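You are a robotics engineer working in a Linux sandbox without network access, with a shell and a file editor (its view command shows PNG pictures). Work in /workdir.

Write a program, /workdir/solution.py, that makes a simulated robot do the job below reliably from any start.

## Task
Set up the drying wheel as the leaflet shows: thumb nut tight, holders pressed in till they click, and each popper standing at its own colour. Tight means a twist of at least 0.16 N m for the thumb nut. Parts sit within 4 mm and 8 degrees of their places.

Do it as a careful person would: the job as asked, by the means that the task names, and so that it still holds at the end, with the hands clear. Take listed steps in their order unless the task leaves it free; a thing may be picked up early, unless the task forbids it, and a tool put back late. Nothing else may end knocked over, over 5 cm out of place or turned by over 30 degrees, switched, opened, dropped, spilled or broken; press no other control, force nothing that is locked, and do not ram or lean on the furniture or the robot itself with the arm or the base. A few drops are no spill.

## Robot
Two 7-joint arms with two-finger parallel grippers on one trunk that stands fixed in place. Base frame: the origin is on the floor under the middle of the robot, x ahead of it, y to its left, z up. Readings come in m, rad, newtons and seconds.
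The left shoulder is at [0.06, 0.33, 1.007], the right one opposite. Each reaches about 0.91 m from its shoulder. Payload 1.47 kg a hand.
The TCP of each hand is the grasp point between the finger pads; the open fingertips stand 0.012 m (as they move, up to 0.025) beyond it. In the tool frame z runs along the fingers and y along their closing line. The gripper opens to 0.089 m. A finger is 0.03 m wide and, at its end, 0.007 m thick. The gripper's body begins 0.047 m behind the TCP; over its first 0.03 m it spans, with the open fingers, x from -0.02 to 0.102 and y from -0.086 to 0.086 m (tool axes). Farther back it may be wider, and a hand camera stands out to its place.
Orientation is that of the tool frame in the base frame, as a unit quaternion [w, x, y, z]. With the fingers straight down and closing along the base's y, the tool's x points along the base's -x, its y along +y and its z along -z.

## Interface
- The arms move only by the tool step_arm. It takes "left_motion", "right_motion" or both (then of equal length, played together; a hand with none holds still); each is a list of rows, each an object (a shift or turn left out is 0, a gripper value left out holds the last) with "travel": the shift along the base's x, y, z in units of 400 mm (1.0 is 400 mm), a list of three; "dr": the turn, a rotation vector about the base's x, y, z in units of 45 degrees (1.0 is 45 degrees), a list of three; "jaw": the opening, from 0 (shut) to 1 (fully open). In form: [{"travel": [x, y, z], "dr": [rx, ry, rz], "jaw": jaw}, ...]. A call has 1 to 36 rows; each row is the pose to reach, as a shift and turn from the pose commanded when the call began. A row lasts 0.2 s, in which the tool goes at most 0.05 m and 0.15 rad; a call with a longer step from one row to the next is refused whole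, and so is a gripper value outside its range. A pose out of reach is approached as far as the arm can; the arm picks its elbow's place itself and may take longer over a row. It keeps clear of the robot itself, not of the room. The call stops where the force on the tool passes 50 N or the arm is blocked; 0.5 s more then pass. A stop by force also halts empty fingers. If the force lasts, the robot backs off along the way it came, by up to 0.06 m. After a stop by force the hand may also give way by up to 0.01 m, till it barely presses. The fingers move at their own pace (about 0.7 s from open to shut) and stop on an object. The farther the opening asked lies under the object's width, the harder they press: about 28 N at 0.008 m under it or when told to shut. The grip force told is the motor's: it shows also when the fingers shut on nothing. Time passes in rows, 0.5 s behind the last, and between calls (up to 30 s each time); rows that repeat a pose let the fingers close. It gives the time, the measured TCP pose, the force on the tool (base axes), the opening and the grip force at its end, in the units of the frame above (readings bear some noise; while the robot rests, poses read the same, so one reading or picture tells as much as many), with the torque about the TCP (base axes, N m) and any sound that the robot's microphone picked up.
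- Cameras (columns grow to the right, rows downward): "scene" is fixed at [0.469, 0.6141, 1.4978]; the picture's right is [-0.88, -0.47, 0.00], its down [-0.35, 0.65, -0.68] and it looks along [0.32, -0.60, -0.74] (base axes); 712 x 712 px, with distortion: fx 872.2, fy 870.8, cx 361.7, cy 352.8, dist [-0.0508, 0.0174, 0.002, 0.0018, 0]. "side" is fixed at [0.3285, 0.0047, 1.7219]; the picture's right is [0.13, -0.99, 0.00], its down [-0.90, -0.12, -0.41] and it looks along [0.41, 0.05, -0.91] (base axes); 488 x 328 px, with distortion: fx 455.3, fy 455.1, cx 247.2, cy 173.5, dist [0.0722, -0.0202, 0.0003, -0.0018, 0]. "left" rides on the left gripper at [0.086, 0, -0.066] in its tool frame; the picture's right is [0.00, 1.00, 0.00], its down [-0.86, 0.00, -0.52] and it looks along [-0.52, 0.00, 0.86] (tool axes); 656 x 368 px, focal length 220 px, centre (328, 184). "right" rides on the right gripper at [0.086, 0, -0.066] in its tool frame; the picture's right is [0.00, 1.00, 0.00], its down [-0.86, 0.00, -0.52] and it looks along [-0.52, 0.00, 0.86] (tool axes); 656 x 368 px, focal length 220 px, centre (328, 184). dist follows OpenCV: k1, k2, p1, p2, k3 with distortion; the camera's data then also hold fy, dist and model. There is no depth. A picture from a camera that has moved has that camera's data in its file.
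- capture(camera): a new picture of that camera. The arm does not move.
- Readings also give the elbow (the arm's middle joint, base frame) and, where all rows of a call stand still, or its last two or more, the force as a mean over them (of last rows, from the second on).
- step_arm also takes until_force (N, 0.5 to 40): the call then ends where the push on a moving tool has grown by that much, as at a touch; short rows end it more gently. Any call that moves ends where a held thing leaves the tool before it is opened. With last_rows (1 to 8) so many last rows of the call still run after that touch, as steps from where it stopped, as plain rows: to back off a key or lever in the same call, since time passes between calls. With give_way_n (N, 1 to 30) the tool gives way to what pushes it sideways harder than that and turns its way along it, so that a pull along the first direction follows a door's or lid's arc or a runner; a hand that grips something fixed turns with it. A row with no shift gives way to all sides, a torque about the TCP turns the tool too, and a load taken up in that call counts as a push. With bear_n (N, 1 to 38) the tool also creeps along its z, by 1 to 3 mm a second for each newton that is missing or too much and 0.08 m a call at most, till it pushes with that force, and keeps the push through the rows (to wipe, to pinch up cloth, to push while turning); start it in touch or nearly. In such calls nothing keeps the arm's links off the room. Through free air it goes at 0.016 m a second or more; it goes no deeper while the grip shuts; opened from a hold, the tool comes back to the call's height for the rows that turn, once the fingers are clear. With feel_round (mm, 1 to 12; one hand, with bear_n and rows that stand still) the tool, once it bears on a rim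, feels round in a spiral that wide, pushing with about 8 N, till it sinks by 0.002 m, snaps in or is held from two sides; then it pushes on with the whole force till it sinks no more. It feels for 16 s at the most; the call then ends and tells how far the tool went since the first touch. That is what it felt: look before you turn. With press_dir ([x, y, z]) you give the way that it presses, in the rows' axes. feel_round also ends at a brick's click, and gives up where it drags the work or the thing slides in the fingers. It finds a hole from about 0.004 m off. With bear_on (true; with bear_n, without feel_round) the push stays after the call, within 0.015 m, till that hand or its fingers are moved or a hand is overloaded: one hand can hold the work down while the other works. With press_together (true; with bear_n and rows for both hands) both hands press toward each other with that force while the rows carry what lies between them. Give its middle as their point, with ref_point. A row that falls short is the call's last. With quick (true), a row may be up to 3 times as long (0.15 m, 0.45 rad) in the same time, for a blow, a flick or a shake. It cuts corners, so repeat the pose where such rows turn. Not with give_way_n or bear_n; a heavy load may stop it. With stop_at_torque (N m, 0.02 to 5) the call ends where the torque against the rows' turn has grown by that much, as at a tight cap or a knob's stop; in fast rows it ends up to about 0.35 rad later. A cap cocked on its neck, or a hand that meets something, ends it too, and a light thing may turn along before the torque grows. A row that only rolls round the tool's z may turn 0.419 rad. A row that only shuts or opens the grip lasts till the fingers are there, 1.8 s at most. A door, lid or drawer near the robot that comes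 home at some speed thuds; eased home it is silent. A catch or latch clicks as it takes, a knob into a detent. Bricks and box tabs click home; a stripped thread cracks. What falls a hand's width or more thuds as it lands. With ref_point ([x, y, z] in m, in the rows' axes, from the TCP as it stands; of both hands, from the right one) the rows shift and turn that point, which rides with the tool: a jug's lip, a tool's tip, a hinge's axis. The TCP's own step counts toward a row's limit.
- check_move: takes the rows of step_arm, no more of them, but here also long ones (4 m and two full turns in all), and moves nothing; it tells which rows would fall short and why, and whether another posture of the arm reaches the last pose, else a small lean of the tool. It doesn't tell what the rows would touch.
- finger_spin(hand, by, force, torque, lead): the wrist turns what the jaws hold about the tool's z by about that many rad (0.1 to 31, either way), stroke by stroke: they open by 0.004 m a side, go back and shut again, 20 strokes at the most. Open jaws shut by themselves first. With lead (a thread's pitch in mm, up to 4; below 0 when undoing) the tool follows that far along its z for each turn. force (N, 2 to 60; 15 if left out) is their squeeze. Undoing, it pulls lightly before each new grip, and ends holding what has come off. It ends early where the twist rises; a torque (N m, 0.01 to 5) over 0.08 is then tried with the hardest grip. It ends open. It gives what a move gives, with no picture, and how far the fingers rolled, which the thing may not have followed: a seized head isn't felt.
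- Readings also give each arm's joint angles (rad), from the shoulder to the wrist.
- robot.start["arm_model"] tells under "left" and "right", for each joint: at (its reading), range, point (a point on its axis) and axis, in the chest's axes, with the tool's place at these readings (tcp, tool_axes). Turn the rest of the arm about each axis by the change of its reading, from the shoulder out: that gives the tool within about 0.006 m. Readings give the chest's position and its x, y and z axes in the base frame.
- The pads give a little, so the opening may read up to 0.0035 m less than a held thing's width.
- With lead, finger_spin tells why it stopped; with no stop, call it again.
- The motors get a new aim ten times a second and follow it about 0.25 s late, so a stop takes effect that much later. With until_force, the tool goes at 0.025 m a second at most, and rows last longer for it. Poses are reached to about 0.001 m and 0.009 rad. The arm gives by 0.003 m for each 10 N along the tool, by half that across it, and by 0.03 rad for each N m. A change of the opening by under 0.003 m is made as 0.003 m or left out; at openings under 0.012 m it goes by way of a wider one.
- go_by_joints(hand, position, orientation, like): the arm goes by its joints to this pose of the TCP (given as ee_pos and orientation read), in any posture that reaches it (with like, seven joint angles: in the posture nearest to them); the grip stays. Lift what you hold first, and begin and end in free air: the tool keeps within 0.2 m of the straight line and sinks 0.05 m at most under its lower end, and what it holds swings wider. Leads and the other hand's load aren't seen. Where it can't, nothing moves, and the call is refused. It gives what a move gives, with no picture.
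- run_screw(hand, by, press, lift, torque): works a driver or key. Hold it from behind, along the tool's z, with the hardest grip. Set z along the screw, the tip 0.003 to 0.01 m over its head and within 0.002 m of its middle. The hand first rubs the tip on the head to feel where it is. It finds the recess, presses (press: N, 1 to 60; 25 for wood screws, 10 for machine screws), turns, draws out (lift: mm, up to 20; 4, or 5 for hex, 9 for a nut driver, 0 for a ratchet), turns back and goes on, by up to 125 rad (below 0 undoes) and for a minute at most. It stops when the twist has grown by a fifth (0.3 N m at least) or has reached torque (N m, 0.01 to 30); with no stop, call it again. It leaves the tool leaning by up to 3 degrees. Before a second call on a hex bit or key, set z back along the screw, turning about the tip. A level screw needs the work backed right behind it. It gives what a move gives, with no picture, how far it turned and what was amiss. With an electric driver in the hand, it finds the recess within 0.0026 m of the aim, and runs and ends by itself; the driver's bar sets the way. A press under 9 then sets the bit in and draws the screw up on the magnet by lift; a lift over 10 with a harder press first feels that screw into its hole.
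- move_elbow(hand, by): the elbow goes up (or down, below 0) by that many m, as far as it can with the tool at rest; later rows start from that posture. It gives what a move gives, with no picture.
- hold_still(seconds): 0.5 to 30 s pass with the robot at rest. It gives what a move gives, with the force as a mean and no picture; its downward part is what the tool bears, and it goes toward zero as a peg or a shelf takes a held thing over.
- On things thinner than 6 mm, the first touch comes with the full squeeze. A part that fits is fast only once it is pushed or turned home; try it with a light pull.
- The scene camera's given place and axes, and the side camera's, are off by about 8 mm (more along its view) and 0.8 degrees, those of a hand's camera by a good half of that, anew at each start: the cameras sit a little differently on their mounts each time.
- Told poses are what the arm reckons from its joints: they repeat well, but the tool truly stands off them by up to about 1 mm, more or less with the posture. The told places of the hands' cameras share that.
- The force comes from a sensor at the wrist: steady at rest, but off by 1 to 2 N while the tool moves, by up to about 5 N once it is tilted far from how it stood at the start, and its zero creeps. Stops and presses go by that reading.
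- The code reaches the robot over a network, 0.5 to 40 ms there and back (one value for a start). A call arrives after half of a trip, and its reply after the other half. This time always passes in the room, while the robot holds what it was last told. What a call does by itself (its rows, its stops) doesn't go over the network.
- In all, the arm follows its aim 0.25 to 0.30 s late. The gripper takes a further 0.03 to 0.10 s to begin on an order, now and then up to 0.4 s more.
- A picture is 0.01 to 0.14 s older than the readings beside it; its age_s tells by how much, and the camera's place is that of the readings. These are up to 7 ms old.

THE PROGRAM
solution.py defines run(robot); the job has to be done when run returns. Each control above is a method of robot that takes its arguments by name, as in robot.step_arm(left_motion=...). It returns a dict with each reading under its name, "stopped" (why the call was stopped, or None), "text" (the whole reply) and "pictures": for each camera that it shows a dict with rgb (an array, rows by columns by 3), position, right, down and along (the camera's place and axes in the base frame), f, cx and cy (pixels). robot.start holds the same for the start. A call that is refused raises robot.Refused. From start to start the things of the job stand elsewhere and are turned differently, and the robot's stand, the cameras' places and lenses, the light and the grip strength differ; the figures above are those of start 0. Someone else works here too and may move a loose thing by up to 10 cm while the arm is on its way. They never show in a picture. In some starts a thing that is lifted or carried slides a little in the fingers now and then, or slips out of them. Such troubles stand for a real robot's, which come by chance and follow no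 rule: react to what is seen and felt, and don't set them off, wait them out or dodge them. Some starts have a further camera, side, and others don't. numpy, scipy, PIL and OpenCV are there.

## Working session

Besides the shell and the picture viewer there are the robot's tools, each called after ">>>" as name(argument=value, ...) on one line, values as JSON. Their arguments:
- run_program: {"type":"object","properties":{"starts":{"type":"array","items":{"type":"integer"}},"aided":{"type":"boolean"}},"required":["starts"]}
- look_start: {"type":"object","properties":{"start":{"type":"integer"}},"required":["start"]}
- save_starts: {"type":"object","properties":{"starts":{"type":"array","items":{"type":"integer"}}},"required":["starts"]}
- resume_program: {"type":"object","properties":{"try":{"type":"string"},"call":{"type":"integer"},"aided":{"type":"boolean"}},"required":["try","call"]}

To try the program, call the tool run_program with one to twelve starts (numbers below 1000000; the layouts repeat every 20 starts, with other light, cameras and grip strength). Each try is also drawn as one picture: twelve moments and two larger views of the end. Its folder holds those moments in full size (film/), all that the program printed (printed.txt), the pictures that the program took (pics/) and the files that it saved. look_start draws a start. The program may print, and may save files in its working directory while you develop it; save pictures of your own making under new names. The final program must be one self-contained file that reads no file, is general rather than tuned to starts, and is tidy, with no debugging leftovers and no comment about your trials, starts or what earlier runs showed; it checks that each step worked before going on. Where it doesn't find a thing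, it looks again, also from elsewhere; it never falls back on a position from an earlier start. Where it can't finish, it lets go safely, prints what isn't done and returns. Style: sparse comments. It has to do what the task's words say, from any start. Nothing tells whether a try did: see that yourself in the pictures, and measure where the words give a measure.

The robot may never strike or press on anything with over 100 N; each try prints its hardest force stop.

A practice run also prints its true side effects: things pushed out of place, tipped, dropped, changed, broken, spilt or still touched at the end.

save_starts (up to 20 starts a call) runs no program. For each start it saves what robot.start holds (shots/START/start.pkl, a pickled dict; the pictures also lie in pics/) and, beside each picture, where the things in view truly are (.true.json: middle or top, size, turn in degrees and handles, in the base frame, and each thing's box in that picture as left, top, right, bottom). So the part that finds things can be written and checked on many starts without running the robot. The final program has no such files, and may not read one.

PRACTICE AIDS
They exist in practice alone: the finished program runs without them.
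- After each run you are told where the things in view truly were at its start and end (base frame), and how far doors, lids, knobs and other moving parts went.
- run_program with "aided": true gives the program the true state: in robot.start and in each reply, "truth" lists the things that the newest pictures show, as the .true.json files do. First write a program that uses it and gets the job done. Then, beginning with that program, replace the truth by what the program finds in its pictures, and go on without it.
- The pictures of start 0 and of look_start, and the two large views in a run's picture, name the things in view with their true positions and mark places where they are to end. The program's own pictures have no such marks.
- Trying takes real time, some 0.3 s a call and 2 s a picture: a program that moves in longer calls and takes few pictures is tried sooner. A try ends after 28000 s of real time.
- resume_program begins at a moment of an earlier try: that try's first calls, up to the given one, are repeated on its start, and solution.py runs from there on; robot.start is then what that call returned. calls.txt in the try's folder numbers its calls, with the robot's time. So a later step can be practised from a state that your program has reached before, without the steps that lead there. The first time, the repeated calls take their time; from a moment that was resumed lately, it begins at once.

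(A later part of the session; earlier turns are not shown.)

```bash
cd /workdir; cat dev/p1*.py
```

```text
"""Set up the drying wheel: wheel, clamp collar, thumb nut, six holders, six poppers."""
import copy
from dataclasses import dataclass, field
from itertools import combinations, product

import cv2
import numpy as np
from scipy.ndimage import gaussian_filter1d
from scipy.optimize import least_squares, linear_sum_assignment
from scipy.spatial import ConvexHull
from scipy.spatial.transform import Rotation as Rot

UP = np.array([0.0, 0.0, 1.0])


class Trouble(Exception):
    """A step did not work."""


# ---------------------------------------------------------------- geometry

def level(angle):
    return np.array([np.cos(angle), np.sin(angle), 0.0])


def wrap(angle):
    return (angle + np.pi) % (2 * np.pi) - np.pi


def apart(a, b):
    return float(np.hypot(a[0] - b[0], a[1] - b[1]))


def circle(centre, radius, count):
    angles = np.arange(count) * 2 * np.pi / count
    return np.asarray(centre) + radius * np.stack([np.cos(angles), np.sin(angles), 0 * angles], -1)


def block(half_x, half_y, heights):
    """Points that fill a box."""
    rows = (np.linspace(-half, half, int(half / 0.004) + 2) for half in (half_x, half_y))
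    return np.array(list(product(*rows, heights)))


@dataclass
class Pose:
    at: np.ndarray
    turn: Rot = field(default_factory=Rot.identity)

    def __call__(self, points):
        return self.turn.apply(points) + self.at

    def __mul__(self, other):
        return Pose(self(other.at), self.turn * other.turn)

    def inverse(self):
        return Pose(-self.turn.inv().apply(self.at), self.turn.inv())

    def shifted(self, shift):
        return Pose(self.at + shift, self.turn)

    @property
    def axis(self):
        return self.turn.apply(UP)

    @property
    def tilt(self):
        return float(np.arccos(np.clip(self.axis[2], -1, 1)))

    @property
    def yaw(self):
        x = self.turn.apply([1, 0, 0])
        return float(np.arctan2(x[1], x[0]))

    @property
    def heading(self):
        return float(np.arctan2(*self.axis[1::-1]))


def upright(at, yaw=0.0):
    return Pose(np.array(at, float), Rot.from_euler('z', yaw))


# ---------------------------------------------------------------- the kit (sizes in m)

SEAT_CIRCLE, RING_RADIUS, WHEEL_RADIUS, DISC_HEIGHT, HUB_HEIGHT = 0.065, 0.0162, 0.085, 0.008, 0.016
PIN_OFFSET, PIN_HEIGHT, SHAFT_HEIGHT, THREAD_PITCH_MM = 0.013, 0.008, 0.041, 1.25
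HOLDER_BODY, PEG_DEPTH = 0.022, 0.015
SEATS = np.array([SEAT_CIRCLE * level(np.radians(30 + 60 * k)) for k in range(6)])


@dataclass(eq=False)
class Shape:
    """A round part, with its origin in the middle of its upper face."""
    name: str
    rims: list          # circles (centre, radius) on that face
    solids: list        # convex lathe profiles of (z, radius)
    rest: float         # height of that face over the mat as the kit is laid out
    width: float = 0.0  # where it is gripped
    dip: float = 0.0    # how far under that face the fingertips go
    under: tuple = ()   # circles on its lowest face
    housing: tuple = ()  # further convex pieces, as points
    outlined: bool = True

    @property
    def length(self):
        return -self.solids[-1][-1][0]

    @property
    def crown(self):
        return self.solids[0][0][0]

    @property
    def radius(self):
        return np.linalg.norm(np.vstack(self.hulls())[:, :2], axis=1).max()

    @property
    def middle(self):
        return (self.crown - self.length) / 2 * UP

    def hulls(self, extra=0.0):
        return [*(np.vstack([circle((0, 0, z), r + extra, 16 + int(200 * r)) for z, r in profile])
                  for profile in self.solids), *self.housing]

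    def posed(self, middle, tilt, heading=0.0):
        """The pose with its middle at a point and its axis tipped toward the heading."""
        return Pose(np.array(middle), Rot.from_euler('ZY', [heading, tilt])) * Pose(-self.middle)


def tube(top, bottom, radius):
    return [(top, radius), (bottom, radius)]


def rims(*radii, z=0.0):
    return [((0, 0, z), radius) for radius in radii]


MOTOR = Shape('motor', rims(0.0196), [tube(SHAFT_HEIGHT, 0, 0.004), tube(0, -0.012, 0.02)],
              rest=0.062, housing=(block(0.056, 0.056, (-0.012, -0.036, -0.06)),), outlined=False)
WHEEL = Shape('wheel', [(seat, RING_RADIUS) for seat in SEATS],
              [tube(HUB_HEIGHT, 0, 0.021), tube(0, -DISC_HEIGHT, WHEEL_RADIUS)],
              rest=DISC_HEIGHT, width=0.042, dip=-0.003, outlined=False)
COLLAR = Shape('clamp collar', rims(0.0117, 0.005), [tube(0, -0.008, 0.0117)], rest=0.008, width=0.0235, dip=0.006)
NUT = Shape('thumb nut', rims(0.01575, 0.0044), [tube(0, -0.01, 0.01575), tube(-0.01, -0.016, 0.0098)],
            rest=0.016, width=0.032, dip=0.012, under=rims(0.0098, 0.0044, z=-0.016))
HOLDER = Shape('holder', rims(0.009, 0.0054), [tube(0, -HOLDER_BODY, 0.009), tube(-HOLDER_BODY, -0.03, 0.0045)],
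               rest=0.034, width=0.018, dip=0.018, under=rims(0.0045, z=-0.03))
POPPER = Shape('popper', rims(0.0102),
               [[(0, 0.0102), (-0.012, 0.0108), (-0.03, 0.011), (-0.046, 0.0099), (-0.062, 0.0077), (-0.078, 0.0046)],
                tube(-0.078, -0.1, 0.0037)], rest=0.104, width=0.022, dip=0.034)
RACKS = {HOLDER: (0.015, 0.012), POPPER: (0.017, 0.018)}  # margin round the holes, height


@dataclass(eq=False)
class Part:
    shape: Shape
    pose: Pose
    colour: np.ndarray = None
    home: Pose = None   # where it was last picked up
    lost: bool = False

    @property
    def middle(self):
        return self.pose(self.shape.middle)

    def hulls(self, extra=0.0):
        return [self.pose(hull) for hull in self.shape.hulls(extra)]

    def cloud(self):
        rings = list(self.shape.housing)
        for profile in self.shape.solids:
            heights, radii = np.array(profile[::-1]).T
            for z in np.linspace(heights[0], heights[-1], int(np.ptp(heights) / 0.012) + 2):
                for radius in np.arange(np.interp(z, heights, radii), 0, -0.02):
                    rings.append(circle((0, 0, z), radius, 8 + int(400 * radius)))
        return self.pose(np.vstack(rings))


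# ---------------------------------------------------------------- seeing

class View:
    """A hand camera's picture. mount is the camera's true pose in its told frame."""

    def __init__(self, picture, mount, white, fingers):
        self.rgb = picture['rgb'].astype(np.float32) / np.float32(white)
        axes = np.array([picture['right'], picture['down'], picture['along']], float).T
        self.told = Pose(np.array(picture['position'], float), Rot.from_matrix(axes))
        self.focal = picture['f']
        self.middle = np.array([picture['cx'], picture['cy']]) - 0.5
        camera = self.told * mount
        self.eye, self.axes = camera.at, camera.turn.as_matrix()
        self.free = np.zeros(self.rgb.shape[:2], np.uint8)
        self.free[2:-2, 2:-2] = 1
        self.hide(fingers)

    def hide(self, hulls):
        for hull in hulls:
            corners = np.clip(self.project(hull), -5000, 5000)
            cv2.fillConvexPoly(self.free, cv2.convexHull(corners.round().astype(np.int32)), 0)

    def past(self, parts, height):
        """The same view without what these parts cover where they rise above this height."""
        view = copy.copy(self)
        view.free = self.free.copy()
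        view.hide(hull for part in parts for hull in part.hulls(0.001) if hull[:, 2].max() > height + 0.004)
        return view

    def project(self, points):
        local = (np.asarray(points) - self.eye) @ self.axes
        return self.focal * local[..., :2] / np.maximum(local[..., 2:], 1e-3) + self.middle

    def sample(self, pixels):
        grid = np.clip(pixels, -9, 9999).astype(np.float32).reshape(-1, pixels.shape[-2], 2)
        colours = cv2.remap(self.rgb, grid, None, cv2.INTER_CUBIC, borderMode=cv2.BORDER_REPLICATE)
        return np.maximum(colours, 0).reshape(pixels.shape[:-1] + (3,))

    def shows(self, pixels):
        index = np.clip(pixels.round(), 0, np.array(self.free.shape[::-1]) - 1).astype(int)
        return self.free[index[..., 1], index[..., 0]] > 0

    def colour(self, points):
        """Median colour of the points that are in sight, or None."""
        pixels = self.project(points)
        seen = self.shows(pixels)
        return np.median(self.sample(pixels)[seen], axis=0) + 1 if seen.mean() > 0.3 else None


class Plan:
    """Views redrawn as one map of the edges in a horizontal plane; the steepest views count most."""

    def __init__(self, views, centre, half, cell):
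        steps = np.arange(-half, half + cell / 2, cell)
        self.points = np.stack(np.broadcast_arrays(centre[0] + steps[None], centre[1] + steps[:, None], centre[2]), -1)
        grain, total = 0, 1e-9
        for view in views:
            pixels, ray = view.project(self.points), view.eye - self.points
            seen = view.shows(pixels)
            shade = cv2.GaussianBlur(np.log(view.sample(pixels) + 12), (0, 0), 0.9)
            gx, gy = (cv2.Sobel(shade, cv2.CV_32F, *d, scale=1 / 8) for d in ((1, 0), (0, 1)))
            power = (gx * gx + gy * gy).sum(2)
            floor = 4 * np.median(power[seen]) + 2e-5 if seen.any() else 1.0
            weight = seen * (ray[..., 2] ** 2 / (ray * ray).sum(2)) ** 6
            grain = grain + np.array([(gx * gx - gy * gy).sum(2), (2 * gx * gy).sum(2)]) * weight / (power + floor)
            total = total + weight
        self.cell, self.grain = cell, (grain / total).astype(np.float32)

    def likeness(self, starts, ends):
        """For each cell, how much of a figure of these lines round it is edge (at most 1)."""
        reach = int(np.abs([starts, ends]).max() / self.cell) + 2
        kernel = np.zeros((3, 2 * reach + 1, 2 * reach + 1), np.float32)
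        for start, end in zip(starts[:, :2] / self.cell + reach, ends[:, :2] / self.cell + reach):
            angle = 2 * np.arctan2(*(end - start)[::-1])
            x, y = np.linspace(start, end, int(2 * apart(start, end)) + 1).round().astype(int).T
            for layer, value in zip(kernel, (-np.cos(angle), -np.sin(angle), 1)):
                np.add.at(layer, (y, x), value)
        return sum(cv2.filter2D(grain, -1, layer / kernel[2].sum()) for grain, layer in zip(self.grain, kernel))

    def roundness(self, radius):
        """For each cell, how much of a circle of this radius round it is edge (at most 1)."""
        reach = int(radius / self.cell) + 3
        y, x = np.mgrid[-reach:reach + 1, -reach:reach + 1]
        band = np.exp(-0.5 * ((np.hypot(x, y) - radius / self.cell) / 0.6) ** 2)
        angle = 2 * np.arctan2(y, x)
        return sum(cv2.filter2D(grain, -1, (band * wave(angle) / band.sum()).astype(np.float32))
                   for grain, wave in zip(self.grain, (np.cos, np.sin)))

    def peaks(self, score, least, most=30):
        tops = np.argwhere((score >= cv2.dilate(score, np.ones((7, 7), np.uint8))) & (score > least))
        return sorted(map(tuple, tops), key=lambda top: -score[top])[:most]


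def outline(view, shape, pose):
    """Points (in the part's frame) and picture normals of the edges that the part should show."""
    points, normals, covers = [], [], []

    def add(ring):
        pixels = view.project(pose(ring))
        along = np.roll(pixels, -1, 0) - np.roll(pixels, 1, 0)
        normal = np.stack([along[:, 1], -along[:, 0]], -1) / (np.linalg.norm(along, axis=1)[:, None] + 1e-9)
        keep = view.shows(pixels)
        for cover in covers:
            keep &= [cv2.pointPolygonTest(cover, tuple(pixel), True) < -1 for pixel in pixels]
        points.append(ring[keep])
        normals.append(normal[keep])

    def cover(ring):
        covers.append(cv2.convexHull(view.project(pose(ring)).astype(np.float32)))

    eye = pose.inverse()(view.eye)
    steep = abs(eye[2]) > 0.3 * np.linalg.norm(eye)
    face = (shape.rims if eye[2] > 0 else shape.under) if steep else []
    for centre, radius in face:
        add(circle(centre, radius, 40 if radius > 0.006 else 24))
    if face:
        cover(circle(*face[0], 40))
    for profile in shape.solids[::1 if eye[2] > 0 else -1] if shape.outlined else ():
        knots = np.vstack([circle((0, 0, z), r, 48) for z, r in profile])
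        pixels = view.project(pose(knots)).astype(np.float32)
        order = cv2.convexHull(pixels, returnPoints=False)[:, 0]
        order = np.append(order, order[0])
        path = np.append(0, np.cumsum(np.linalg.norm(np.diff(pixels[order], axis=0), axis=1)))
        marks = np.linspace(0, path[-1], int(np.clip(path[-1] / 2.5, 32, 120)), endpoint=False)
        add(np.stack([np.interp(marks, path, knots[order, k]) for k in range(3)], -1))
        cover(knots)
    return np.vstack(points), np.vstack(normals)


def nearest_edges(view, pixels, normals, width):
    """Offsets along the normals to the clearest edge within width pixels; nan where there is none."""
    steps = np.arange(-width - 1, width + 1.01, 0.25)
    strips = np.sqrt(view.sample(pixels[:, None] + steps[None, :, None] * normals[:, None]) + 4)
    slope = np.linalg.norm(gaussian_filter1d(strips, 2.5, axis=1, order=1), axis=2) * 4
    crest = np.zeros_like(slope)
    inner = slope[:, 1:-1]
    crest[:, 1:-1] = inner * (inner > slope[:, :-2]) * (inner >= slope[:, 2:])
    best = np.clip((crest * np.exp(-0.5 * (steps / width) ** 2)).argmax(1), 1, len(steps) - 2)
    before, top, after = (slope[np.arange(len(best)), best + k] for k in (-1, 0, 1))
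    offset = steps[best] + 0.125 * (before - after) / np.minimum(before - 2 * top + after, -1e-6)
    return np.where((crest[np.arange(len(best)), best] > 0.4) & (np.abs(offset) <= width + 0.5), offset, np.nan)


def track(views, shape, start, freedom, widths=(4, 2.5, 1.5, 1.5)):
    """Fit a part's edges. Each row of freedom is one standard deviation of (shift, turn) from start.
    Gives the pose and the share of edge points that were met."""
    def posed(x):
        change = x @ freedom
        return Pose(start.at + change[:3], Rot.from_rotvec(change[3:]) * start.turn)

    x, met = np.zeros(len(freedom)), 0.0
    for width in widths:
        pose, matches, expected = posed(x), [], 0
        for view in views:
            points, normals = outline(view, shape, pose)
            if len(points):
                pixels = view.project(pose(points))
                offset = nearest_edges(view, pixels, normals, width)
                found = np.isfinite(offset)
                if found.any():
                    matches.append((view, points[found], normals[found], (pixels + offset[:, None] * normals)[found]))
                expected += len(points)
        if sum(len(match[1]) for match in matches) < 12:
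            return pose, 0.0

        def misses(x):
            pose = posed(x)
            return np.concatenate([((view.project(pose(p)) - edge) * n).sum(1) for view, p, n, edge in matches])

        for _ in range(3):
            miss = misses(x)
            slope = np.stack([(misses(x + step) - miss) * 100 for step in np.eye(len(x)) / 100], -1)
            weighted = slope.T / (1 + (miss / (0.3 * width)) ** 2)
            x = x - np.linalg.solve(weighted @ slope + np.eye(len(x)), weighted @ miss + x)
        met = float((np.abs(misses(x)) < 0.7).sum() / expected)
    return posed(x), met


def best_track(views, shape, starts, freedom, widths=(4, 2.5, 1.5, 1.5)):
    """The best of the fits from several starts; the first start is preferred."""
    fits = [track(views, shape, start, freedom, widths) for start in starts]
    return max(fits, key=lambda fit: fit[1] + 0.04 * (fit is fits[0]))


def round_faces(view, shape, centre, reach):
    """The two likeliest middles of the part's face within reach of the centre."""
    plan = Plan([view], centre, reach + shape.rims[0][1] + 0.003, 0.001)
    score = np.mean([plan.roundness(radius) for _, radius in shape.rims], axis=0)
    near = np.linalg.norm(plan.points - centre, axis=2) < reach
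    return [plan.points[top] for top in plan.peaks(score * near, 0.15, 2)]


def loose(across=0.0, height=0.0, tilt=0.0, yaw=0.0):
    spread = np.diag([across, across, height, tilt, tilt, yaw])
    return spread[spread.any(1)]


def saturation(colour):
    return 1 - colour.min() / colour.max()


def unlike(a, b):
    """How far the hues of two colours differ, whatever their brightness and gloss."""
    a, b = a - a.mean(), b - b.mean()
    return float(np.linalg.norm(a / np.linalg.norm(a) - b / np.linalg.norm(b)))


def find_wheel(view, centre, half, heights):
    """The best level hexagon of seat rings in the view (its yaw up to a sixth of a turn), or None."""
    best = (0.4, None)
    for z in heights:
        plan = Plan([view], (centre[0], centre[1], z), half + WHEEL_RADIUS, 0.002)
        rings = cv2.dilate(plan.roundness(RING_RADIUS), np.ones((3, 3), np.uint8))
        for yaw in np.radians(np.arange(0, 60, 3)):
            cells = (upright((0, 0, 0), yaw)(SEATS) / plan.cell).round().astype(int)
            score = sum(np.roll(rings, (-y, -x), (0, 1)) for x, y, _ in cells) / 6
            top = np.unravel_index(score.argmax(), score.shape)
            if score[top] > best[0]:
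                best = (score[top], upright(plan.points[top], yaw))
    if best[1] is None:
        return None
    pose, _ = track([view], WHEEL, best[1], loose(0.01, 0.01, 0.02, 0.1), (6, 4))
    pose, met = track([view], WHEEL, pose, loose(0.01, 0.01, 0.05, 0.1), (2.5, 1.5))
    return pose if met > 0.55 else None


def facing_like(wheel, other):
    """The wheel's pose, counted by sixths of a turn to face as the other does."""
    return wheel * upright((0, 0, 0), round(wrap(other.yaw - wheel.yaw) / (np.pi / 3)) * np.pi / 3)


def pin_hole_facing(view, wheel):
    """The wheel's pose with its x axis through the hub's pin hole, or None."""
    turns = [wheel * upright((0, 0, 0), k * np.pi / 3) for k in range(6)]
    shades = [view.colour(pose(circle((PIN_OFFSET, 0, HUB_HEIGHT), 0.0015, 8))) for pose in turns]
    shades = np.array([np.inf if shade is None else shade.mean() for shade in shades])
    darkest, second = np.sort(shades)[:2]
    return turns[shades.argmin()] if np.isfinite(second) and darkest < 0.8 * second else None


def pin_facing(views, flange):
    """The flange's pose with its x axis through the red drive pin, or None."""
    redness = np.zeros(120)
    for view in views:
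        for z in np.linspace(0.3, 0.9, 4) * PIN_HEIGHT:
            pixels = view.project(circle(flange.at + z * UP, PIN_OFFSET, 120))
            r, g, b = (view.sample(pixels) + 8).T
            redness += view.shows(pixels) * np.clip(r / np.maximum(g, b) - 1.3, 0, 0.7) / (4 * len(views))
    pointer = redness ** 2 @ circle((0, 0, 0), 1, 120)
    if redness.max() < 0.2 or np.linalg.norm(pointer) < 0.9 * (redness ** 2).sum():
        return None
    return upright(flange.at, np.arctan2(pointer[1], pointer[0]))


def face_colour(view, shape, pose):
    return view.colour(pose(circle((0, 0, 0), 0.75 * shape.rims[0][1], 20)))


def resembles(view, shape, pose):
    """Whether the shades of a round thing are those of this kind of part."""
    if shape is MOTOR:
        return pin_facing([view], pose) is not None
    face, hole = face_colour(view, shape, pose), view.colour(pose(circle((0, 0, 0), 0.002, 8)))
    if face is None or hole is None:
        return False
    if shape is POPPER:
        return saturation(face) > 0.3
    if shape is NUT:
        around = view.colour(pose(circle((0, 0, 0), 0.024, 24)))
        return saturation(face) < 0.35 and around is not None and face.mean() < 1.1 * around.mean()
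    return saturation(face) < 0.35 and face.mean() > 1.5 * hole.mean()


def find_parts(views, shape, centre, half):
    """Upright parts of this kind with their faces at the centre's height, the clearest first.
    Where there are several views, the best three count."""
    plans = [Plan([view], centre, half, 0.001) for view in views]
    scores = [np.mean([plan.roundness(radius) for _, radius in shape.rims], axis=0) for plan in plans]
    found = []
    for top in plans[0].peaks(np.sort(scores, axis=0)[-3:].mean(0), 0.2):
        point = plans[0].points[top]
        near = [view for view in views if view.shows(view.project(point))]
        near = sorted(near, key=lambda view: apart(view.eye, point))[:4]
        if len(near) >= min(len(views), 2) and any(resembles(view, shape, upright(point)) for view in near):
            pose, _ = track(near, shape, upright(point), loose(0.002, 0.001), (2, 1.5, 1.5))
            mets = [edges_met([view], shape, pose, 0.9) * resembles(view, shape, pose) for view in near]
            shares = sorted(met.sum() / max(len(met), 32) for met in mets)
            found.append((np.mean(shares[-3:]), pose))
    return [pose for share, pose in sorted(found, key=lambda item: -item[0]) if share > 0.45]


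def guesses(views, shape, centre, half):
    """Poses of a part that has a round face, or its axis, in the level plane through the centre."""
    plan, poses = Plan(views, centre, half, 0.002 if shape is POPPER else 0.001), []
    for tilt, circles in ((0, shape.rims), (np.pi, shape.under)):
        if circles:
            score = np.mean([plan.roundness(radius) for _, radius in circles], axis=0)
            poses += [shape.posed(plan.points[top] + shape.middle, tilt) for top in plan.peaks(score, 0.3, 3)]
    side = np.array([(0, r, z) for profile in shape.solids for z, r in profile])
    corners = np.vstack([side, side[::-1] * (1, -1, 1)])
    headings = np.radians(np.arange(0, 360, 5 if shape is POPPER else 10))
    figures = [shape.posed((0, 0, 0), np.pi / 2, heading)(corners) for heading in headings]
    scores = np.array([plan.likeness(figure, np.roll(figure, 1, 0)) for figure in figures])
    return poses + [shape.posed(plan.points[top], np.pi / 2, headings[scores[:, top[0], top[1]].argmax()])
                    for top in plan.peaks(scores.max(0), 0.25, 6)]


def edges_met(views, shape, pose, within=0.7):
    """For each edge point that the part should show, whether it is there within so many pixels."""
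    met = [np.zeros(0, bool)]
    for view in views:
        points, normals = outline(view, shape, pose)
        if len(points):
            met.append(np.abs(nearest_edges(view, view.project(pose(points)), normals, 1.5)) < within)
    return np.concatenate(met)


def evidence(views, earlier, shape, pose):
    """How surely the views show the part, and not something that the earlier views show there too."""
    now, before = edges_met(views, shape, pose), edges_met(earlier, shape, pose)
    chance = max(0.35, 1.5 * before.sum() / (len(before) + 20))
    return (now.sum() - chance * len(now)) / np.sqrt(len(now) + 50)


def head_colour(views, shape, pose):
    """The median colour of the part's upper end, or None."""
    points = pose(np.vstack([circle((0, 0, -z), shape.width / 4, 8) for z in np.linspace(0, 0.7 * shape.dip, 6)]))
    colours = [colour for view in views if (colour := view.colour(points)) is not None]
    return np.median(colours, axis=0) if colours else None


def camera_mount(sightings):
    """The camera's mount error and the wheel's pose from (view, wheel as seen) pairs.
    Also gives the misfit, in units of what the arm's own errors explain."""
    first = sightings[0][1]

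    def unpack(x):
        wheel = Pose(first.at + x[6:9], Rot.from_rotvec(x[9:]) * upright(UP, first.yaw).turn)
        return Pose(x[:3], Rot.from_rotvec(x[3:6])), wheel

    def misses(x):
        mount, wheel = unpack(x)
        rows = [x[:3] / (0.004, 0.004, 0.01), x[3:6] / 0.005, x[9:11] / 0.002]
        for view, seen in sightings:
            off = wheel.inverse() * view.told * mount * view.told.inverse() * facing_like(seen, first)
            rows += [off.at / 0.0006, off.turn.as_rotvec() / 0.004]
        return np.concatenate(rows)

    fit = least_squares(misses, np.zeros(12), x_scale=1e-3)
    return *unpack(fit.x), float(np.sqrt(np.mean(fit.fun[8:] ** 2)))
```

```bash
cd /workdir; cat dev/p2*.py
```

```text
# ---------------------------------------------------------------- the hands

CAMERA_AT = np.array([0.086, 0.0, -0.066])
CAMERA_AXIS = np.array([-0.5172, 0.0, 0.8559])
CAMERA_DOWN = np.radians(31)  # the lean at which the camera looks straight down
FINGERS_DOWN = Rot.from_quat([1, 0, 0, 0])
FULL_GAP = 0.089


def attitude(head, lean, roll=0.0):
    """head is the side that the camera is on; lean tips the fingers toward it."""
    return Rot.from_euler('ZYX', [head, -lean, roll]) * FINGERS_DOWN


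def fingertip(gap):
    """How far the fingertips stand beyond the TCP at this opening."""
    return np.sqrt(0.055 ** 2 - (gap / 2 - 0.0088) ** 2) - 0.030


def finger_hulls(gap):
    """Corner points of the convex pieces of both fingers, in the tool frame."""
    tip, pad = fingertip(gap), gap / 2
    blade = [(0.0155, pad, pad + 0.0075, tip + 0.0005), (0.0165, pad, pad + 0.013, tip - 0.038)]
    knuckle = [(0.019, pad, pad + 0.022, tip - 0.036), (0.019, pad, pad + 0.042, tip - 0.058),
               (0.019, 0.012, 0.05, -0.085)]
    return [np.array([(sx * x, side * y, z) for x, near, far, z in piece for sx in (-1, 1) for y in (near, far)])
            for piece in (blade, knuckle) for side in (-1, 1)]


def hand_boxes(gap):
    """Opposite corners of boxes round the fingers, palm, camera and wrist, in the tool frame."""
    tip, pad = fingertip(gap), gap / 2
    boxes = np.array([[(-0.016, 0, tip - 0.038), (0.016, pad + 0.011, tip)],
                      [(-0.019, 0, tip - 0.05), (0.019, pad + 0.028, tip - 0.036)],
                      [(-0.02, 0, -0.077), (0.02, pad + 0.042, tip - 0.05)],
                      [(0.0, 0, -0.1), (0.105, 0.025, -0.047)],
                      [(-0.04, 0, -0.25), (0.04, 0.06, -0.077)]])
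    boxes[:, 0, 1] = -boxes[:, 1, 1]
    return boxes


def clearance(tool, gap, points):
    """The least distance from the points to the hand; below zero inside it."""
    boxes = hand_boxes(gap)
    beyond = np.abs(tool.inverse()(points)[:, None] - boxes.mean(1)) - (boxes[:, 1] - boxes[:, 0]) / 2
    return float((np.linalg.norm(np.maximum(beyond, 0), axis=2) + np.minimum(beyond.max(2), 0)).min(initial=1))


def lowest(tool, gap):
    """The height of the hand's lowest corner."""
    return tool.at[2] + (hand_boxes(gap) * tool.turn.inv().apply(UP)).min(1).sum(1).min()


def aimed(point, distance, head, lean):
    """The tool pose at which the camera has the point in its middle."""
    turn = attitude(head, lean)
    return Pose(point - turn.apply(CAMERA_AT + distance * CAMERA_AXIS), turn)


def grip_on(shape, lean):
    """The tool's pose in the frame of an upright part that it holds."""
    tips = 0.015 * abs(np.sin(lean)) - shape.dip
    half = min(shape.crown - tips, 0.024) / 2
    turn = attitude(0, lean)
    return Pose((tips + half) * UP - turn.apply(UP) * (fingertip(shape.width) - half / np.cos(lean)), turn)


def odd_grips(part):
    """Grips on a part however it lies, as (flaw, tool pose, the part's pose in the tool frame, width)."""
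    shape, floor = part.shape, np.vstack(part.hulls())[:, 2].min()
    lie = shape.posed(part.middle, part.pose.tilt, part.pose.heading)
    waist = np.linspace(0, max(shape.solids[0][-1][0], -0.04), 9)[:, None] * UP
    kinds = [(attitude(0, lean), waist, shape.width) for lean in np.radians(np.arange(-180, 180, 10))]
    if shape is HOLDER:
        kinds += [(attitude(0, 0, roll), shape.middle[None], shape.length) for roll in (-np.pi / 2, np.pi / 2)]
    for (turn, contact, width), spin in product(kinds, np.radians(np.arange(0, 360, 10))):
        pose, tip = lie * upright((0, 0, 0), spin), fingertip(width)
        _, across, along = (pose.turn * turn).as_matrix()[2]
        if along > -0.6 or abs(across) > 0.55:
            continue
        for aside in (0, -0.006, 0.006, -0.012, 0.012):
            seats = (Pose(contact.mean(0) - turn.apply((aside, 0, tip - bite)), turn)
                     for bite in (0.016, 0.012, 0.009, 0.007, 0.005, 0.003, 0.001))
            seat = next((seat for seat in seats if lowest(pose * seat, width) > floor + 0.0012), None)
            if seat:
                x, _, z = seat.inverse()(contact).T
                hold = np.clip(np.minimum(0.0155 - np.abs(x), tip - z) / 0.005, 0, 1).mean()
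                if hold > 0.4:
                    flaw = 3 * (1 - hold) + 20 * abs(aside) + 2 * abs(across) + 3 * (1 + along)
                    yield flaw, pose * seat, seat.inverse(), width


def heard(reply, sound):
    return any(line.startswith('heard') and sound in line for line in reply['text'].splitlines())


class Hand:
    def __init__(self, robot, side):
        self.robot, self.side = robot, side
        self.sign = 1 if side == 'left' else -1
        self.shoulder = np.add(robot.start['chest position'], robot.start['arm_model'][side]['point'][0])
        self.mount, self.white = Pose(np.zeros(3)), np.ones(3)
        self.mat = None  # the mat's height as this hand's camera measures it
        self.load, self.grip, self.clicked = None, None, False
        self.read(robot.start)

    def read(self, reply):
        w, x, y, z = reply[self.side + '_orientation']
        self.tool = Pose(np.array(reply[self.side + '_ee_pos'], float), Rot.from_quat([x, y, z, w]))
        self.gap, self.joints = reply[self.side + '_finger_gap'], reply[self.side + '_joint angles']
        self.force = np.array(reply[self.side + '_contact_force'], float)
        self.clicked |= heard(reply, 'snap') or heard(reply, 'click')
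        if self.load:
            self.load.pose = self.tool * self.grip
            if self.gap < 0.5 * self.load.shape.width:
                part, self.load = self.load, None
                part.lost = True
                raise Trouble('the %s slipped out of the fingers' % part.shape.name)
        return reply

    def look(self):
        picture = self.robot.capture(camera=self.side)['pictures'][self.side]
        return View(picture, self.mount, self.white, [self.tool(hull) for hull in finger_hulls(self.gap)])

    def bearing(self, point):
        return float(np.arctan2(point[1] - self.shoulder[1], point[0] - self.shoulder[0]))

    def spare_reach(self, tool):
        wrist = tool((0, 0, -0.247)) - self.shoulder
        return 0.6488 - float(np.hypot(wrist[2], np.hypot(wrist[0], wrist[1]) - 0.076))

    def within_reach(self, tool):
        while self.spare_reach(tool) < 0.008:
            tool = tool.shifted(-0.005 * level(self.bearing(tool.at)))
        return tool

    def angles(self, tool):
        """Head, lean and roll, with the head counted within the range of the wrist."""
        head, pitch, roll = (tool.turn * FINGERS_DOWN).as_euler('ZYX')
        middle = -0.3 * self.sign
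        return np.array([middle + wrap(head - middle), -pitch, roll])

    def play(self, rows, **options):
        return self.read(self.robot.step_arm(**{self.side + '_motion': rows}, **options))

    def move(self, goal, gap=None, stride=0.04, settle=0, **options):
        """Go straight to the goal. Tells whether something stopped the hand."""
        start, angles = self.tool, self.angles(self.tool)
        shift, swing = goal.at - start.at, self.angles(goal) - angles
        count = int(max(np.linalg.norm(shift) / stride, np.abs(swing).sum() / 0.14)) + 1
        if count + settle > 36 or abs(swing[0]) > 2.8:
            midway = Pose(start.at + shift / 2, attitude(*(angles + swing / 2)))
            return self.move(midway, gap, stride, **options) or self.move(goal, gap, stride, settle, **options)
        rows = []
        for share in np.minimum(np.arange(1, count + settle + 1) / count, 1):
            turn = attitude(*(angles + share * swing)) * start.turn.inv()
            rows.append({'travel': (share * shift / 0.4).tolist(), 'dr': (turn.as_rotvec() / (np.pi / 4)).tolist()})
            if gap is not None:
                rows[-1]['jaw'] = gap / FULL_GAP
        return bool(self.play(rows, **options)['stopped'])

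    def go(self, goal, gap=None, exact=False, **options):
        """A move through free air."""
        if self.move(goal, gap, settle=2 if exact else 1, **options):
            raise Trouble('the %s hand was stopped on its way' % self.side)
        if exact and np.linalg.norm(goal.at - self.tool.at) > 0.0003:
            self.move(goal, settle=1)
        if np.linalg.norm(goal.at - self.tool.at) > 0.01:
            raise Trouble('the %s hand fell short of its goal' % self.side)

    def unfold(self, goal):
        """Go to the goal in the posture that keeps the joints far from their ends over the table."""
        x, y, z, w = goal.turn.as_quat().tolist()
        self.read(self.robot.go_by_joints(hand=self.side, position=goal.at.tolist(), orientation=[w, x, y, z],
                                          like=[-0.3, 0.4, 0, 1.4, 0, 1.3, 0]))

    def jaws(self, gap):
        self.play([{'jaw': gap / FULL_GAP}] * 2)

    def feel_round(self, force):
        """Bear down and search for the hole in a small spiral."""
        self.play([{'travel': [0, 0, 0]}] * 5, bear_n=force, press_dir=[0, 0, -1], feel_round=3)

    def nudge(self, shift, turn=np.zeros(3)):
        """Change the commanded pose, which a push holds apart from the measured one, and come to rest."""
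        count = int(np.linalg.norm(shift) / 0.004) + 1
        return self.play([{'travel': (share * shift / 0.4).tolist(), 'dr': (share * turn / (np.pi / 4)).tolist()}
                          for share in np.minimum(np.arange(1, count + 3) / count, 1)])

    def press(self, most, deepest):
        """Push straight down in small steps until a click, the force most or the height deepest.
        The arm would give and tip under the load, so each step also works against that."""
        start, rest, told, turned = self.tool, self.force, np.zeros(3), np.zeros(3)
        flat, outward = np.array([1, 1, 0]), level(self.bearing(start.at))
        way = -(UP + 0.7 * start.axis * flat + 0.08 * outward)
        for _ in range(25):
            push = self.force - rest
            if self.clicked or push[2] > most or self.tool.at[2] < deepest:
                break
            shift = 0.0035 * way + (0.0002 * push + 0.5 * (start.at - self.tool.at)) * flat
            turn = 0.8 * (start.turn * self.tool.turn.inv()).as_rotvec() + 0.003 * np.cross(UP, outward)
            told, turned = told + shift, turned + turn
            if self.nudge(shift, turn)['stopped']:
                return
        self.nudge(self.tool.at - start.at - told + 0.0001 * max(self.force[2] - rest[2], 0) * UP, -turned)

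    def hold(self, part):
        self.load, self.grip = part, self.tool.inverse() * part.pose

    def release(self, gap):
        self.load = None
        self.jaws(gap)

    def placing(self, pose):
        """The tool pose that puts the load at this pose."""
        return pose * self.grip.inverse()
```

```bash
cd /workdir; sed -n 1,300p dev/p3*.py
```

```text
# ---------------------------------------------------------------- the job

# Where the camera looks down from (x, y), in rounds; later rounds are for what has not been found.
LOOKOUTS = [[(0.60, -0.15), (0.72, -0.15), (0.76, 0.05), (0.74, 0.18), (0.66, 0.24), (0.58, 0.18), (0.62, 0.02)],
            [(0.48, -0.28), (0.48, -0.08), (0.48, 0.12), (0.60, -0.36), (0.76, -0.28)]]
# Head (from the arm's bearing) and lean in degrees, and distance, of the looks that calibrate a camera.
CALIBRATION_LOOKS = [(0, 31, 0.24), (-65, 12, 0.18), (0, 31, 0.18), (0, 8, 0.18), (65, 12, 0.18), (110, 0, 0.18),
                     (-110, 0, 0.18)]
ATTEMPTS = 5
TWIST = 0.25     # N m on the thumb nut
OPENING = 0.018  # how much wider than a part the fingers open


def standing(base, point, yaw):
    """The pose at a point of the base, square to it and facing yaw."""
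    return base * upright(point, yaw - base.yaw)


def rack_between(a, b):
    """Points on top of the rack that two neighbours stand in, with heights over the mat."""
    (margin, height), (x, y, _) = RACKS[a.shape], b.pose.at - a.pose.at
    middle = upright((a.pose.at + b.pose.at) * (0.5, 0.5, 0), np.arctan2(y, x))
    return middle(block(np.hypot(x, y) / 2 + margin, margin, [height]))


def distance_to_path(points, start, end):
    way = (end - start)[:2]
    share = np.clip((points - start)[:, :2] @ way / (way @ way + 1e-9), 0, 1)
    return np.linalg.norm((points - start)[:, :2] - share[:, None] * way, axis=1)


class Job:
    def __init__(self, robot):
        self.robot = robot
        self.hands = [Hand(robot, 'right'), Hand(robot, 'left')]
        self.busy = None
        self.mat = None
        self.parts = []
        self.wheel = self.motor = None
        self.ring_colours = self.popper_for = None
        self.kit = self.racks = self.first_views = None
        self.mounted = []
        self.seated, self.standing = {}, {}

    # ---- moving about

    def others(self, *parts):
        return [part for part in self.parts if part not in parts]

    def spares(self, shape):
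        return [part for part in self.parts if part.shape is shape and part not in self.mounted]

    def passing_height(self, start, goal, load=None, grip=None):
        """A TCP height at which the hand and its load clear everything between two poses."""
        wrists = [tool(-0.12 * UP) for tool in (start, goal)]
        lanes = [(start.at, goal.at, 0.1, 0.045),
                 (*wrists, 0.1, 0.06 + 0.12 * max(start.axis[2], goal.axis[2]))]
        if load:
            hanging = np.vstack([tool.turn.apply(grip(hull)) for tool in (start, goal) for hull in load.shape.hulls()])
            lanes.append((start.at, goal.at, np.hypot(*hanging.T[:2]).max() + 0.022, 0.015 - hanging[:, 2].min()))
        points = np.vstack([hull for part in self.others(load) for hull in part.hulls()] + [np.zeros(3)])
        return max(self.mat + 0.15, *(points[distance_to_path(points, a, b) < width, 2].max(initial=0) + margin
                                      for a, b, width, margin in lanes))

    def travel(self, hand, goal, gap=None):
        """Up, across and, feeling the way, down."""
        height = self.passing_height(hand.tool, goal, hand.load, hand.grip)
        if hand.tool.at[2] < height - 0.002:
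            hand.go(hand.tool.shifted((height - hand.tool.at[2]) * UP))
        hand.go(goal.shifted(max(height - goal.at[2], 0) * UP), gap)
        if goal.at[2] < height:
            hand.go(goal, stride=0.005, until_force=10)

    def park(self, hand):
        goal = Pose(hand.shoulder + 0.5 * level(0.3 * hand.sign) + 0.03 * UP, attitude(0, 0))
        if hand.tool.at[2] < goal.at[2] - 0.06:
            self.travel(hand, goal)
        if hand.joints[1] < 0:
            hand.unfold(goal)
        elif apart(hand.tool.at, goal.at) > 0.01:
            hand.go(goal)

    def use(self, hand):
        """Give this hand the table to itself."""
        if self.busy is not hand:
            self.park(self.hands[hand is self.hands[0]])
            self.park(hand)
            self.busy = hand
        if self.wheel and hand.mat is None:
            self.calibrate(hand)
        if self.wheel:
            for part in self.others(*self.mounted, self.wheel):
                part.pose = part.pose.shifted((hand.mat - self.mat) * UP)
            self.mat = hand.mat

    def look_down(self, hand, point, distance):
        """A picture from straight above, or from as near to that as the arm reaches."""
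        tool = aimed(np.array(point), distance, 0.5 * hand.bearing(point), CAMERA_DOWN)
        if self.mat is None:
            hand.go(hand.within_reach(tool))
        else:
            tool = tool.shifted(max(self.passing_height(tool, tool) - tool.at[2], 0) * UP)
            self.travel(hand, hand.within_reach(tool), FULL_GAP)
        return hand.look()

    # ---- finding things

    def search_wheel(self):
        for x, y in sum(LOOKOUTS, []):
            hand = self.hands[y > 0]
            self.use(hand)
            view = self.look_down(hand, (x, y, hand.shoulder[2]), 0.12)
            heights = np.arange(0.6, 0.9, 0.015) if self.mat is None else self.mat + np.arange(-0.01, 0.1, 0.015)
            pose = find_wheel(view, view.eye, 0.3, heights)
            if pose:
                return pose
        raise Trouble('the wheel is not in sight')

    def calibrate(self, hand):
        """Measure how the hand's camera sits on its mount, from several looks at the wheel."""
        hand.mount, hand.white = Pose(np.zeros(3)), np.ones(3)
        centre, sightings = self.wheel.pose.at, []
        for head, lean, distance in CALIBRATION_LOOKS:
            head = hand.bearing(centre) - hand.sign * np.radians(head)
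            tool = hand.within_reach(aimed(centre, distance, head, np.radians(lean)))
            if sightings:
                hand.go(tool)
            else:
                self.travel(hand, tool, FULL_GAP)
            view = hand.look()
            seen = find_wheel(view, centre, 0.04, centre[2] + np.arange(-0.024, 0.025, 0.008))
            if seen:
                sightings.append((view, seen))
                centre = sightings[0][1].at
            if len(sightings) == 6:
                break
        if len(sightings) < 4:
            raise Trouble('the wheel is not where it was seen')
        mount, pose, misfit = camera_mount(sightings)
        if misfit > 1.5:
            raise Trouble('the looks at the wheel do not agree')
        view, seen = sightings[0]
        white = view.colour(seen(circle((0, 0, 0), 0.038, 36)))
        hand.mount, hand.white = mount, white / white.mean()
        hand.mat = pose.at[2] - DISC_HEIGHT - MOTOR.rest * (self.wheel in self.mounted)
        self.wheel.pose = facing_like(pose, self.wheel.pose)

    def meet_wheel(self):
        pose = self.search_wheel()
        self.mat = pose.at[2] - DISC_HEIGHT
        self.wheel = Part(WHEEL, pose)
        self.parts = [self.wheel]
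        hand = min(self.hands, key=lambda hand: apart(hand.shoulder, pose.at))
        self.use(hand)
        self.read_wheel(hand)

    def read_wheel(self, hand):
        """Find the wheel's pin hole and the colours of its rings."""
        for distance in (0.2, 0.26):
            view = self.look_down(hand, self.wheel.pose.at, distance)
            pose = find_wheel(view, self.wheel.pose.at, 0.11, [self.mat + DISC_HEIGHT])
            pose = pose and pin_hole_facing(view, pose)
            colours = pose and [view.colour(pose(circle(seat, 0.012, 24))) for seat in SEATS]
            if colours and all(colour is not None for colour in colours):
                self.wheel.pose, self.ring_colours = upright(pose.at, pose.yaw), colours
                return
        raise Trouble('the pin hole and rings of the wheel cannot be made out')

    def take_stock(self, wanted):
        """Look over the table until as many loose parts of each shape are seen as wanted."""
        hand, views = self.busy, []
        for lookouts in LOOKOUTS:
            views += [self.look_down(hand, (x, y, self.mat), 0.31) for x, y in lookouts]
            middle = np.mean([view.eye for view in views], axis=0)
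            for shape, count in wanted.items():
                self.parts = self.others(*self.spares(shape))
                poses = find_parts(views, shape, (middle[0], middle[1], self.mat + shape.rest), 0.42)
                for pose in poses:
                    if len(self.spares(shape)) < count and not self.taken(pose.at):
                        self.parts.append(Part(shape, pose))
                        if shape is POPPER:
                            colours = [face_colour(view, shape, pose) for view in views if apart(view.eye, pose.at) < 0.25]
                            self.parts[-1].colour = max((c for c in colours if c is not None), key=saturation)
            if all(len(self.spares(shape)) == count for shape, count in wanted.items()):
                self.first_views = [view.past(self.parts, 0) for view in views]
                return
        raise Trouble('not in sight: ' + ', '.join(s.name for s, n in wanted.items() if len(self.spares(s)) < n))

    def taken(self, point):
        """Whether a known part already stands at this place."""
        return any(apart(point, part.pose.at) < 0.8 * part.shape.radius + 0.008 for part in self.parts)

    def spot(self, views, part, point):
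        """The evidence for the part near a point, however it lies, and its likeliest pose there."""
        shape, best = part.shape, (0.0, None)
        views = sorted(views, key=lambda view: apart(view.eye, point))[:6]
        floors = [self.mat] + [self.wheel.pose.at[2]] * (apart(point, self.wheel.pose.at) < 0.19)
        for floor in floors:
            free = [view.past(self.others(part), floor) for view in views]
            for height in {shape.rest, *np.arange(0.003, 0.046, 0.006)}:
                for guess in guesses(free, shape, np.array([point[0], point[1], floor + height]), 0.09 + shape.length / 2):
                    if self.coloured_like(part, head_colour(free, shape, guess)):
                        pose, met = track(free, shape, guess, loose(0.003, 0.003, 0.1, 0.1))
                        if met > 0.5 and (weight := evidence(free, self.first_views, shape, pose)) > best[0]:
                            best = (weight, pose)
        return best

    def coloured_like(self, part, colour):
        if colour is None or (saturation(colour) > 0.3) != (part.shape is POPPER):
            return False
        return part.shape is not POPPER or part is min(self.popper_for, key=lambda other: unlike(other.colour, colour))

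    def locate(self, part):
        """Look for a part that is not where it was: close by, under the wheel's rim, then everywhere."""
        if part is self.wheel:
            part.pose = self.search_wheel()
            self.read_wheel(self.busy)
            part.lost = False
            return
        here = np.append(part.pose.at[:2], min(part.pose.at[2], self.wheel.pose.at[2] + part.shape.rest))
        part.pose, views, best = upright(here), [], (2.5, None)
        for points in ([here, *circle(here, 0.1, 4)], circle(self.wheel.pose.at, 0.16, 6), *LOOKOUTS):
            views += [self.look_down(self.busy, (point[0], point[1], self.mat), 0.29) for point in points]
            best = max(best, *(self.spot(views, part, point) for point in points), key=lambda found: found[0])
            if best[0] > 3.5:
                break
        if best[1] is None:
            raise Trouble('a %s is not in sight' % part.shape.name)
        part.pose, part.lost = best[1], False

    def measure_motor(self, hand):
        flange = self.motor.pose.at
        views = [self.look_down(hand, flange, 0.19)]
        poses = find_parts(views, MOTOR, flange, 0.12)
        if not poses:
            raise Trouble('the motor is not where it was seen')
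        flange = poses[0].at
        for head in (0.7, -0.7):
            tool = aimed(flange, 0.19, hand.bearing(flange) + head, np.radians(12))
            if hand.spare_reach(tool) > 0.005:
                self.travel(hand, tool)
                views.append(hand.look())
        pose, met = track(views, MOTOR, poses[0], loose(0.002, 0.002), (2, 1.5, 1.5))
        pose = pin_facing(views[:1], pose)
        if met < 0.5 or not pose:
            raise Trouble("the motor's flange and pin cannot be made out")
        self.motor.pose = pose

    def follow(self, view, part, spread=(0.003, 0.0005)):
        """Update a part that should be about where it was. Tells whether it is."""
        view = view.past(self.others(part), part.pose.at[2])
        faces = [] if part is self.wheel else round_faces(view, part.shape, part.pose.at, 0.012)
        starts = [part.pose, *(Pose(face, part.pose.turn) for face in faces)]
        pose, met = best_track([view], part.shape, starts, loose(*spread), (6, 4, 2.5, 1.5, 1.5)[bool(faces):])
        if met < (0.55 if part is self.wheel else 0.4):
            return False
        if part is self.wheel:
            for rider in [*self.seated.values(), *self.standing.values()]:
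                rider.pose = pose * part.pose.inverse() * rider.pose
        part.pose = pose
        return True

    def follow_wheel(self, view):
        if not self.follow(view, self.wheel, (0.002, 0.001, 0.01, 0.06)):
            raise Trouble('the wheel is not where it was seen')

    def follow_load(self, hand, view):
        """Measure how the load sits in the fingers, as it may have slid or tipped there."""
        part, pads = hand.load, hand.tool((0, 0, 0.015))
        across = hand.tool.turn.apply([0, 1, 0])
        ahead, arm, flat = np.cross(UP, across), part.pose.at - pads, part.shape in (COLLAR, NUT)
        shifts = [[*shift, 0, 0, 0] for shift in (0.001 * across, 0.002 * UP, 0.001 * ahead)]
        turns = [[*np.cross(turn, arm), *turn] for turn in (0.03 * across, 0.01 * ahead, 0.03 * UP)]
        tips = [0] if flat else [0, -0.04, 0.04, -0.08, 0.08, -0.12, 0.12]
        starts = [Pose(pads - slide * UP, Rot.from_rotvec(tip * across)) * part.pose.shifted(-pads)
                  for tip, slide in product(tips, (0, 0.003, 0.006))]
        pose, met = best_track([view], part.shape, starts, np.array(shifts[:2] if flat else shifts + turns))
        if met > 0.35:
            part.pose = pose
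            hand.hold(part)

    def follow_popper(self, view, seat):
        """Measure how a popper leans in its holder. Gives how far its top is off, or None if it is not there."""
        popper = self.popper_for[seat]
        foot = upright(self.seated[seat].pose.at - PEG_DEPTH * UP)
        top = foot.at + POPPER.length * UP
        view = view.past(self.others(popper), top[2] + 0.01)
        freedom = np.vstack([[[*np.cross(axis, POPPER.length * UP), *axis] for axis in 0.05 * np.eye(3)[:2]],
                             loose(0.0005, 0.0005)])
        leans = [np.cross(UP, face - top) / POPPER.length for face in round_faces(view, POPPER, top, 0.011) or [top]]
        starts = [foot * Pose(np.zeros(3), Rot.from_rotvec(lean)) * upright(POPPER.length * UP) for lean in leans]
        pose, met = best_track([view], POPPER, starts, freedom, (2.5, 1.5, 1.5))
        if met < 0.35:
            return None
        popper.pose = pose
        return (pose.at - foot.at) * (1, 1, 0)

    # ---- picking and placing

    def fence(self):
```

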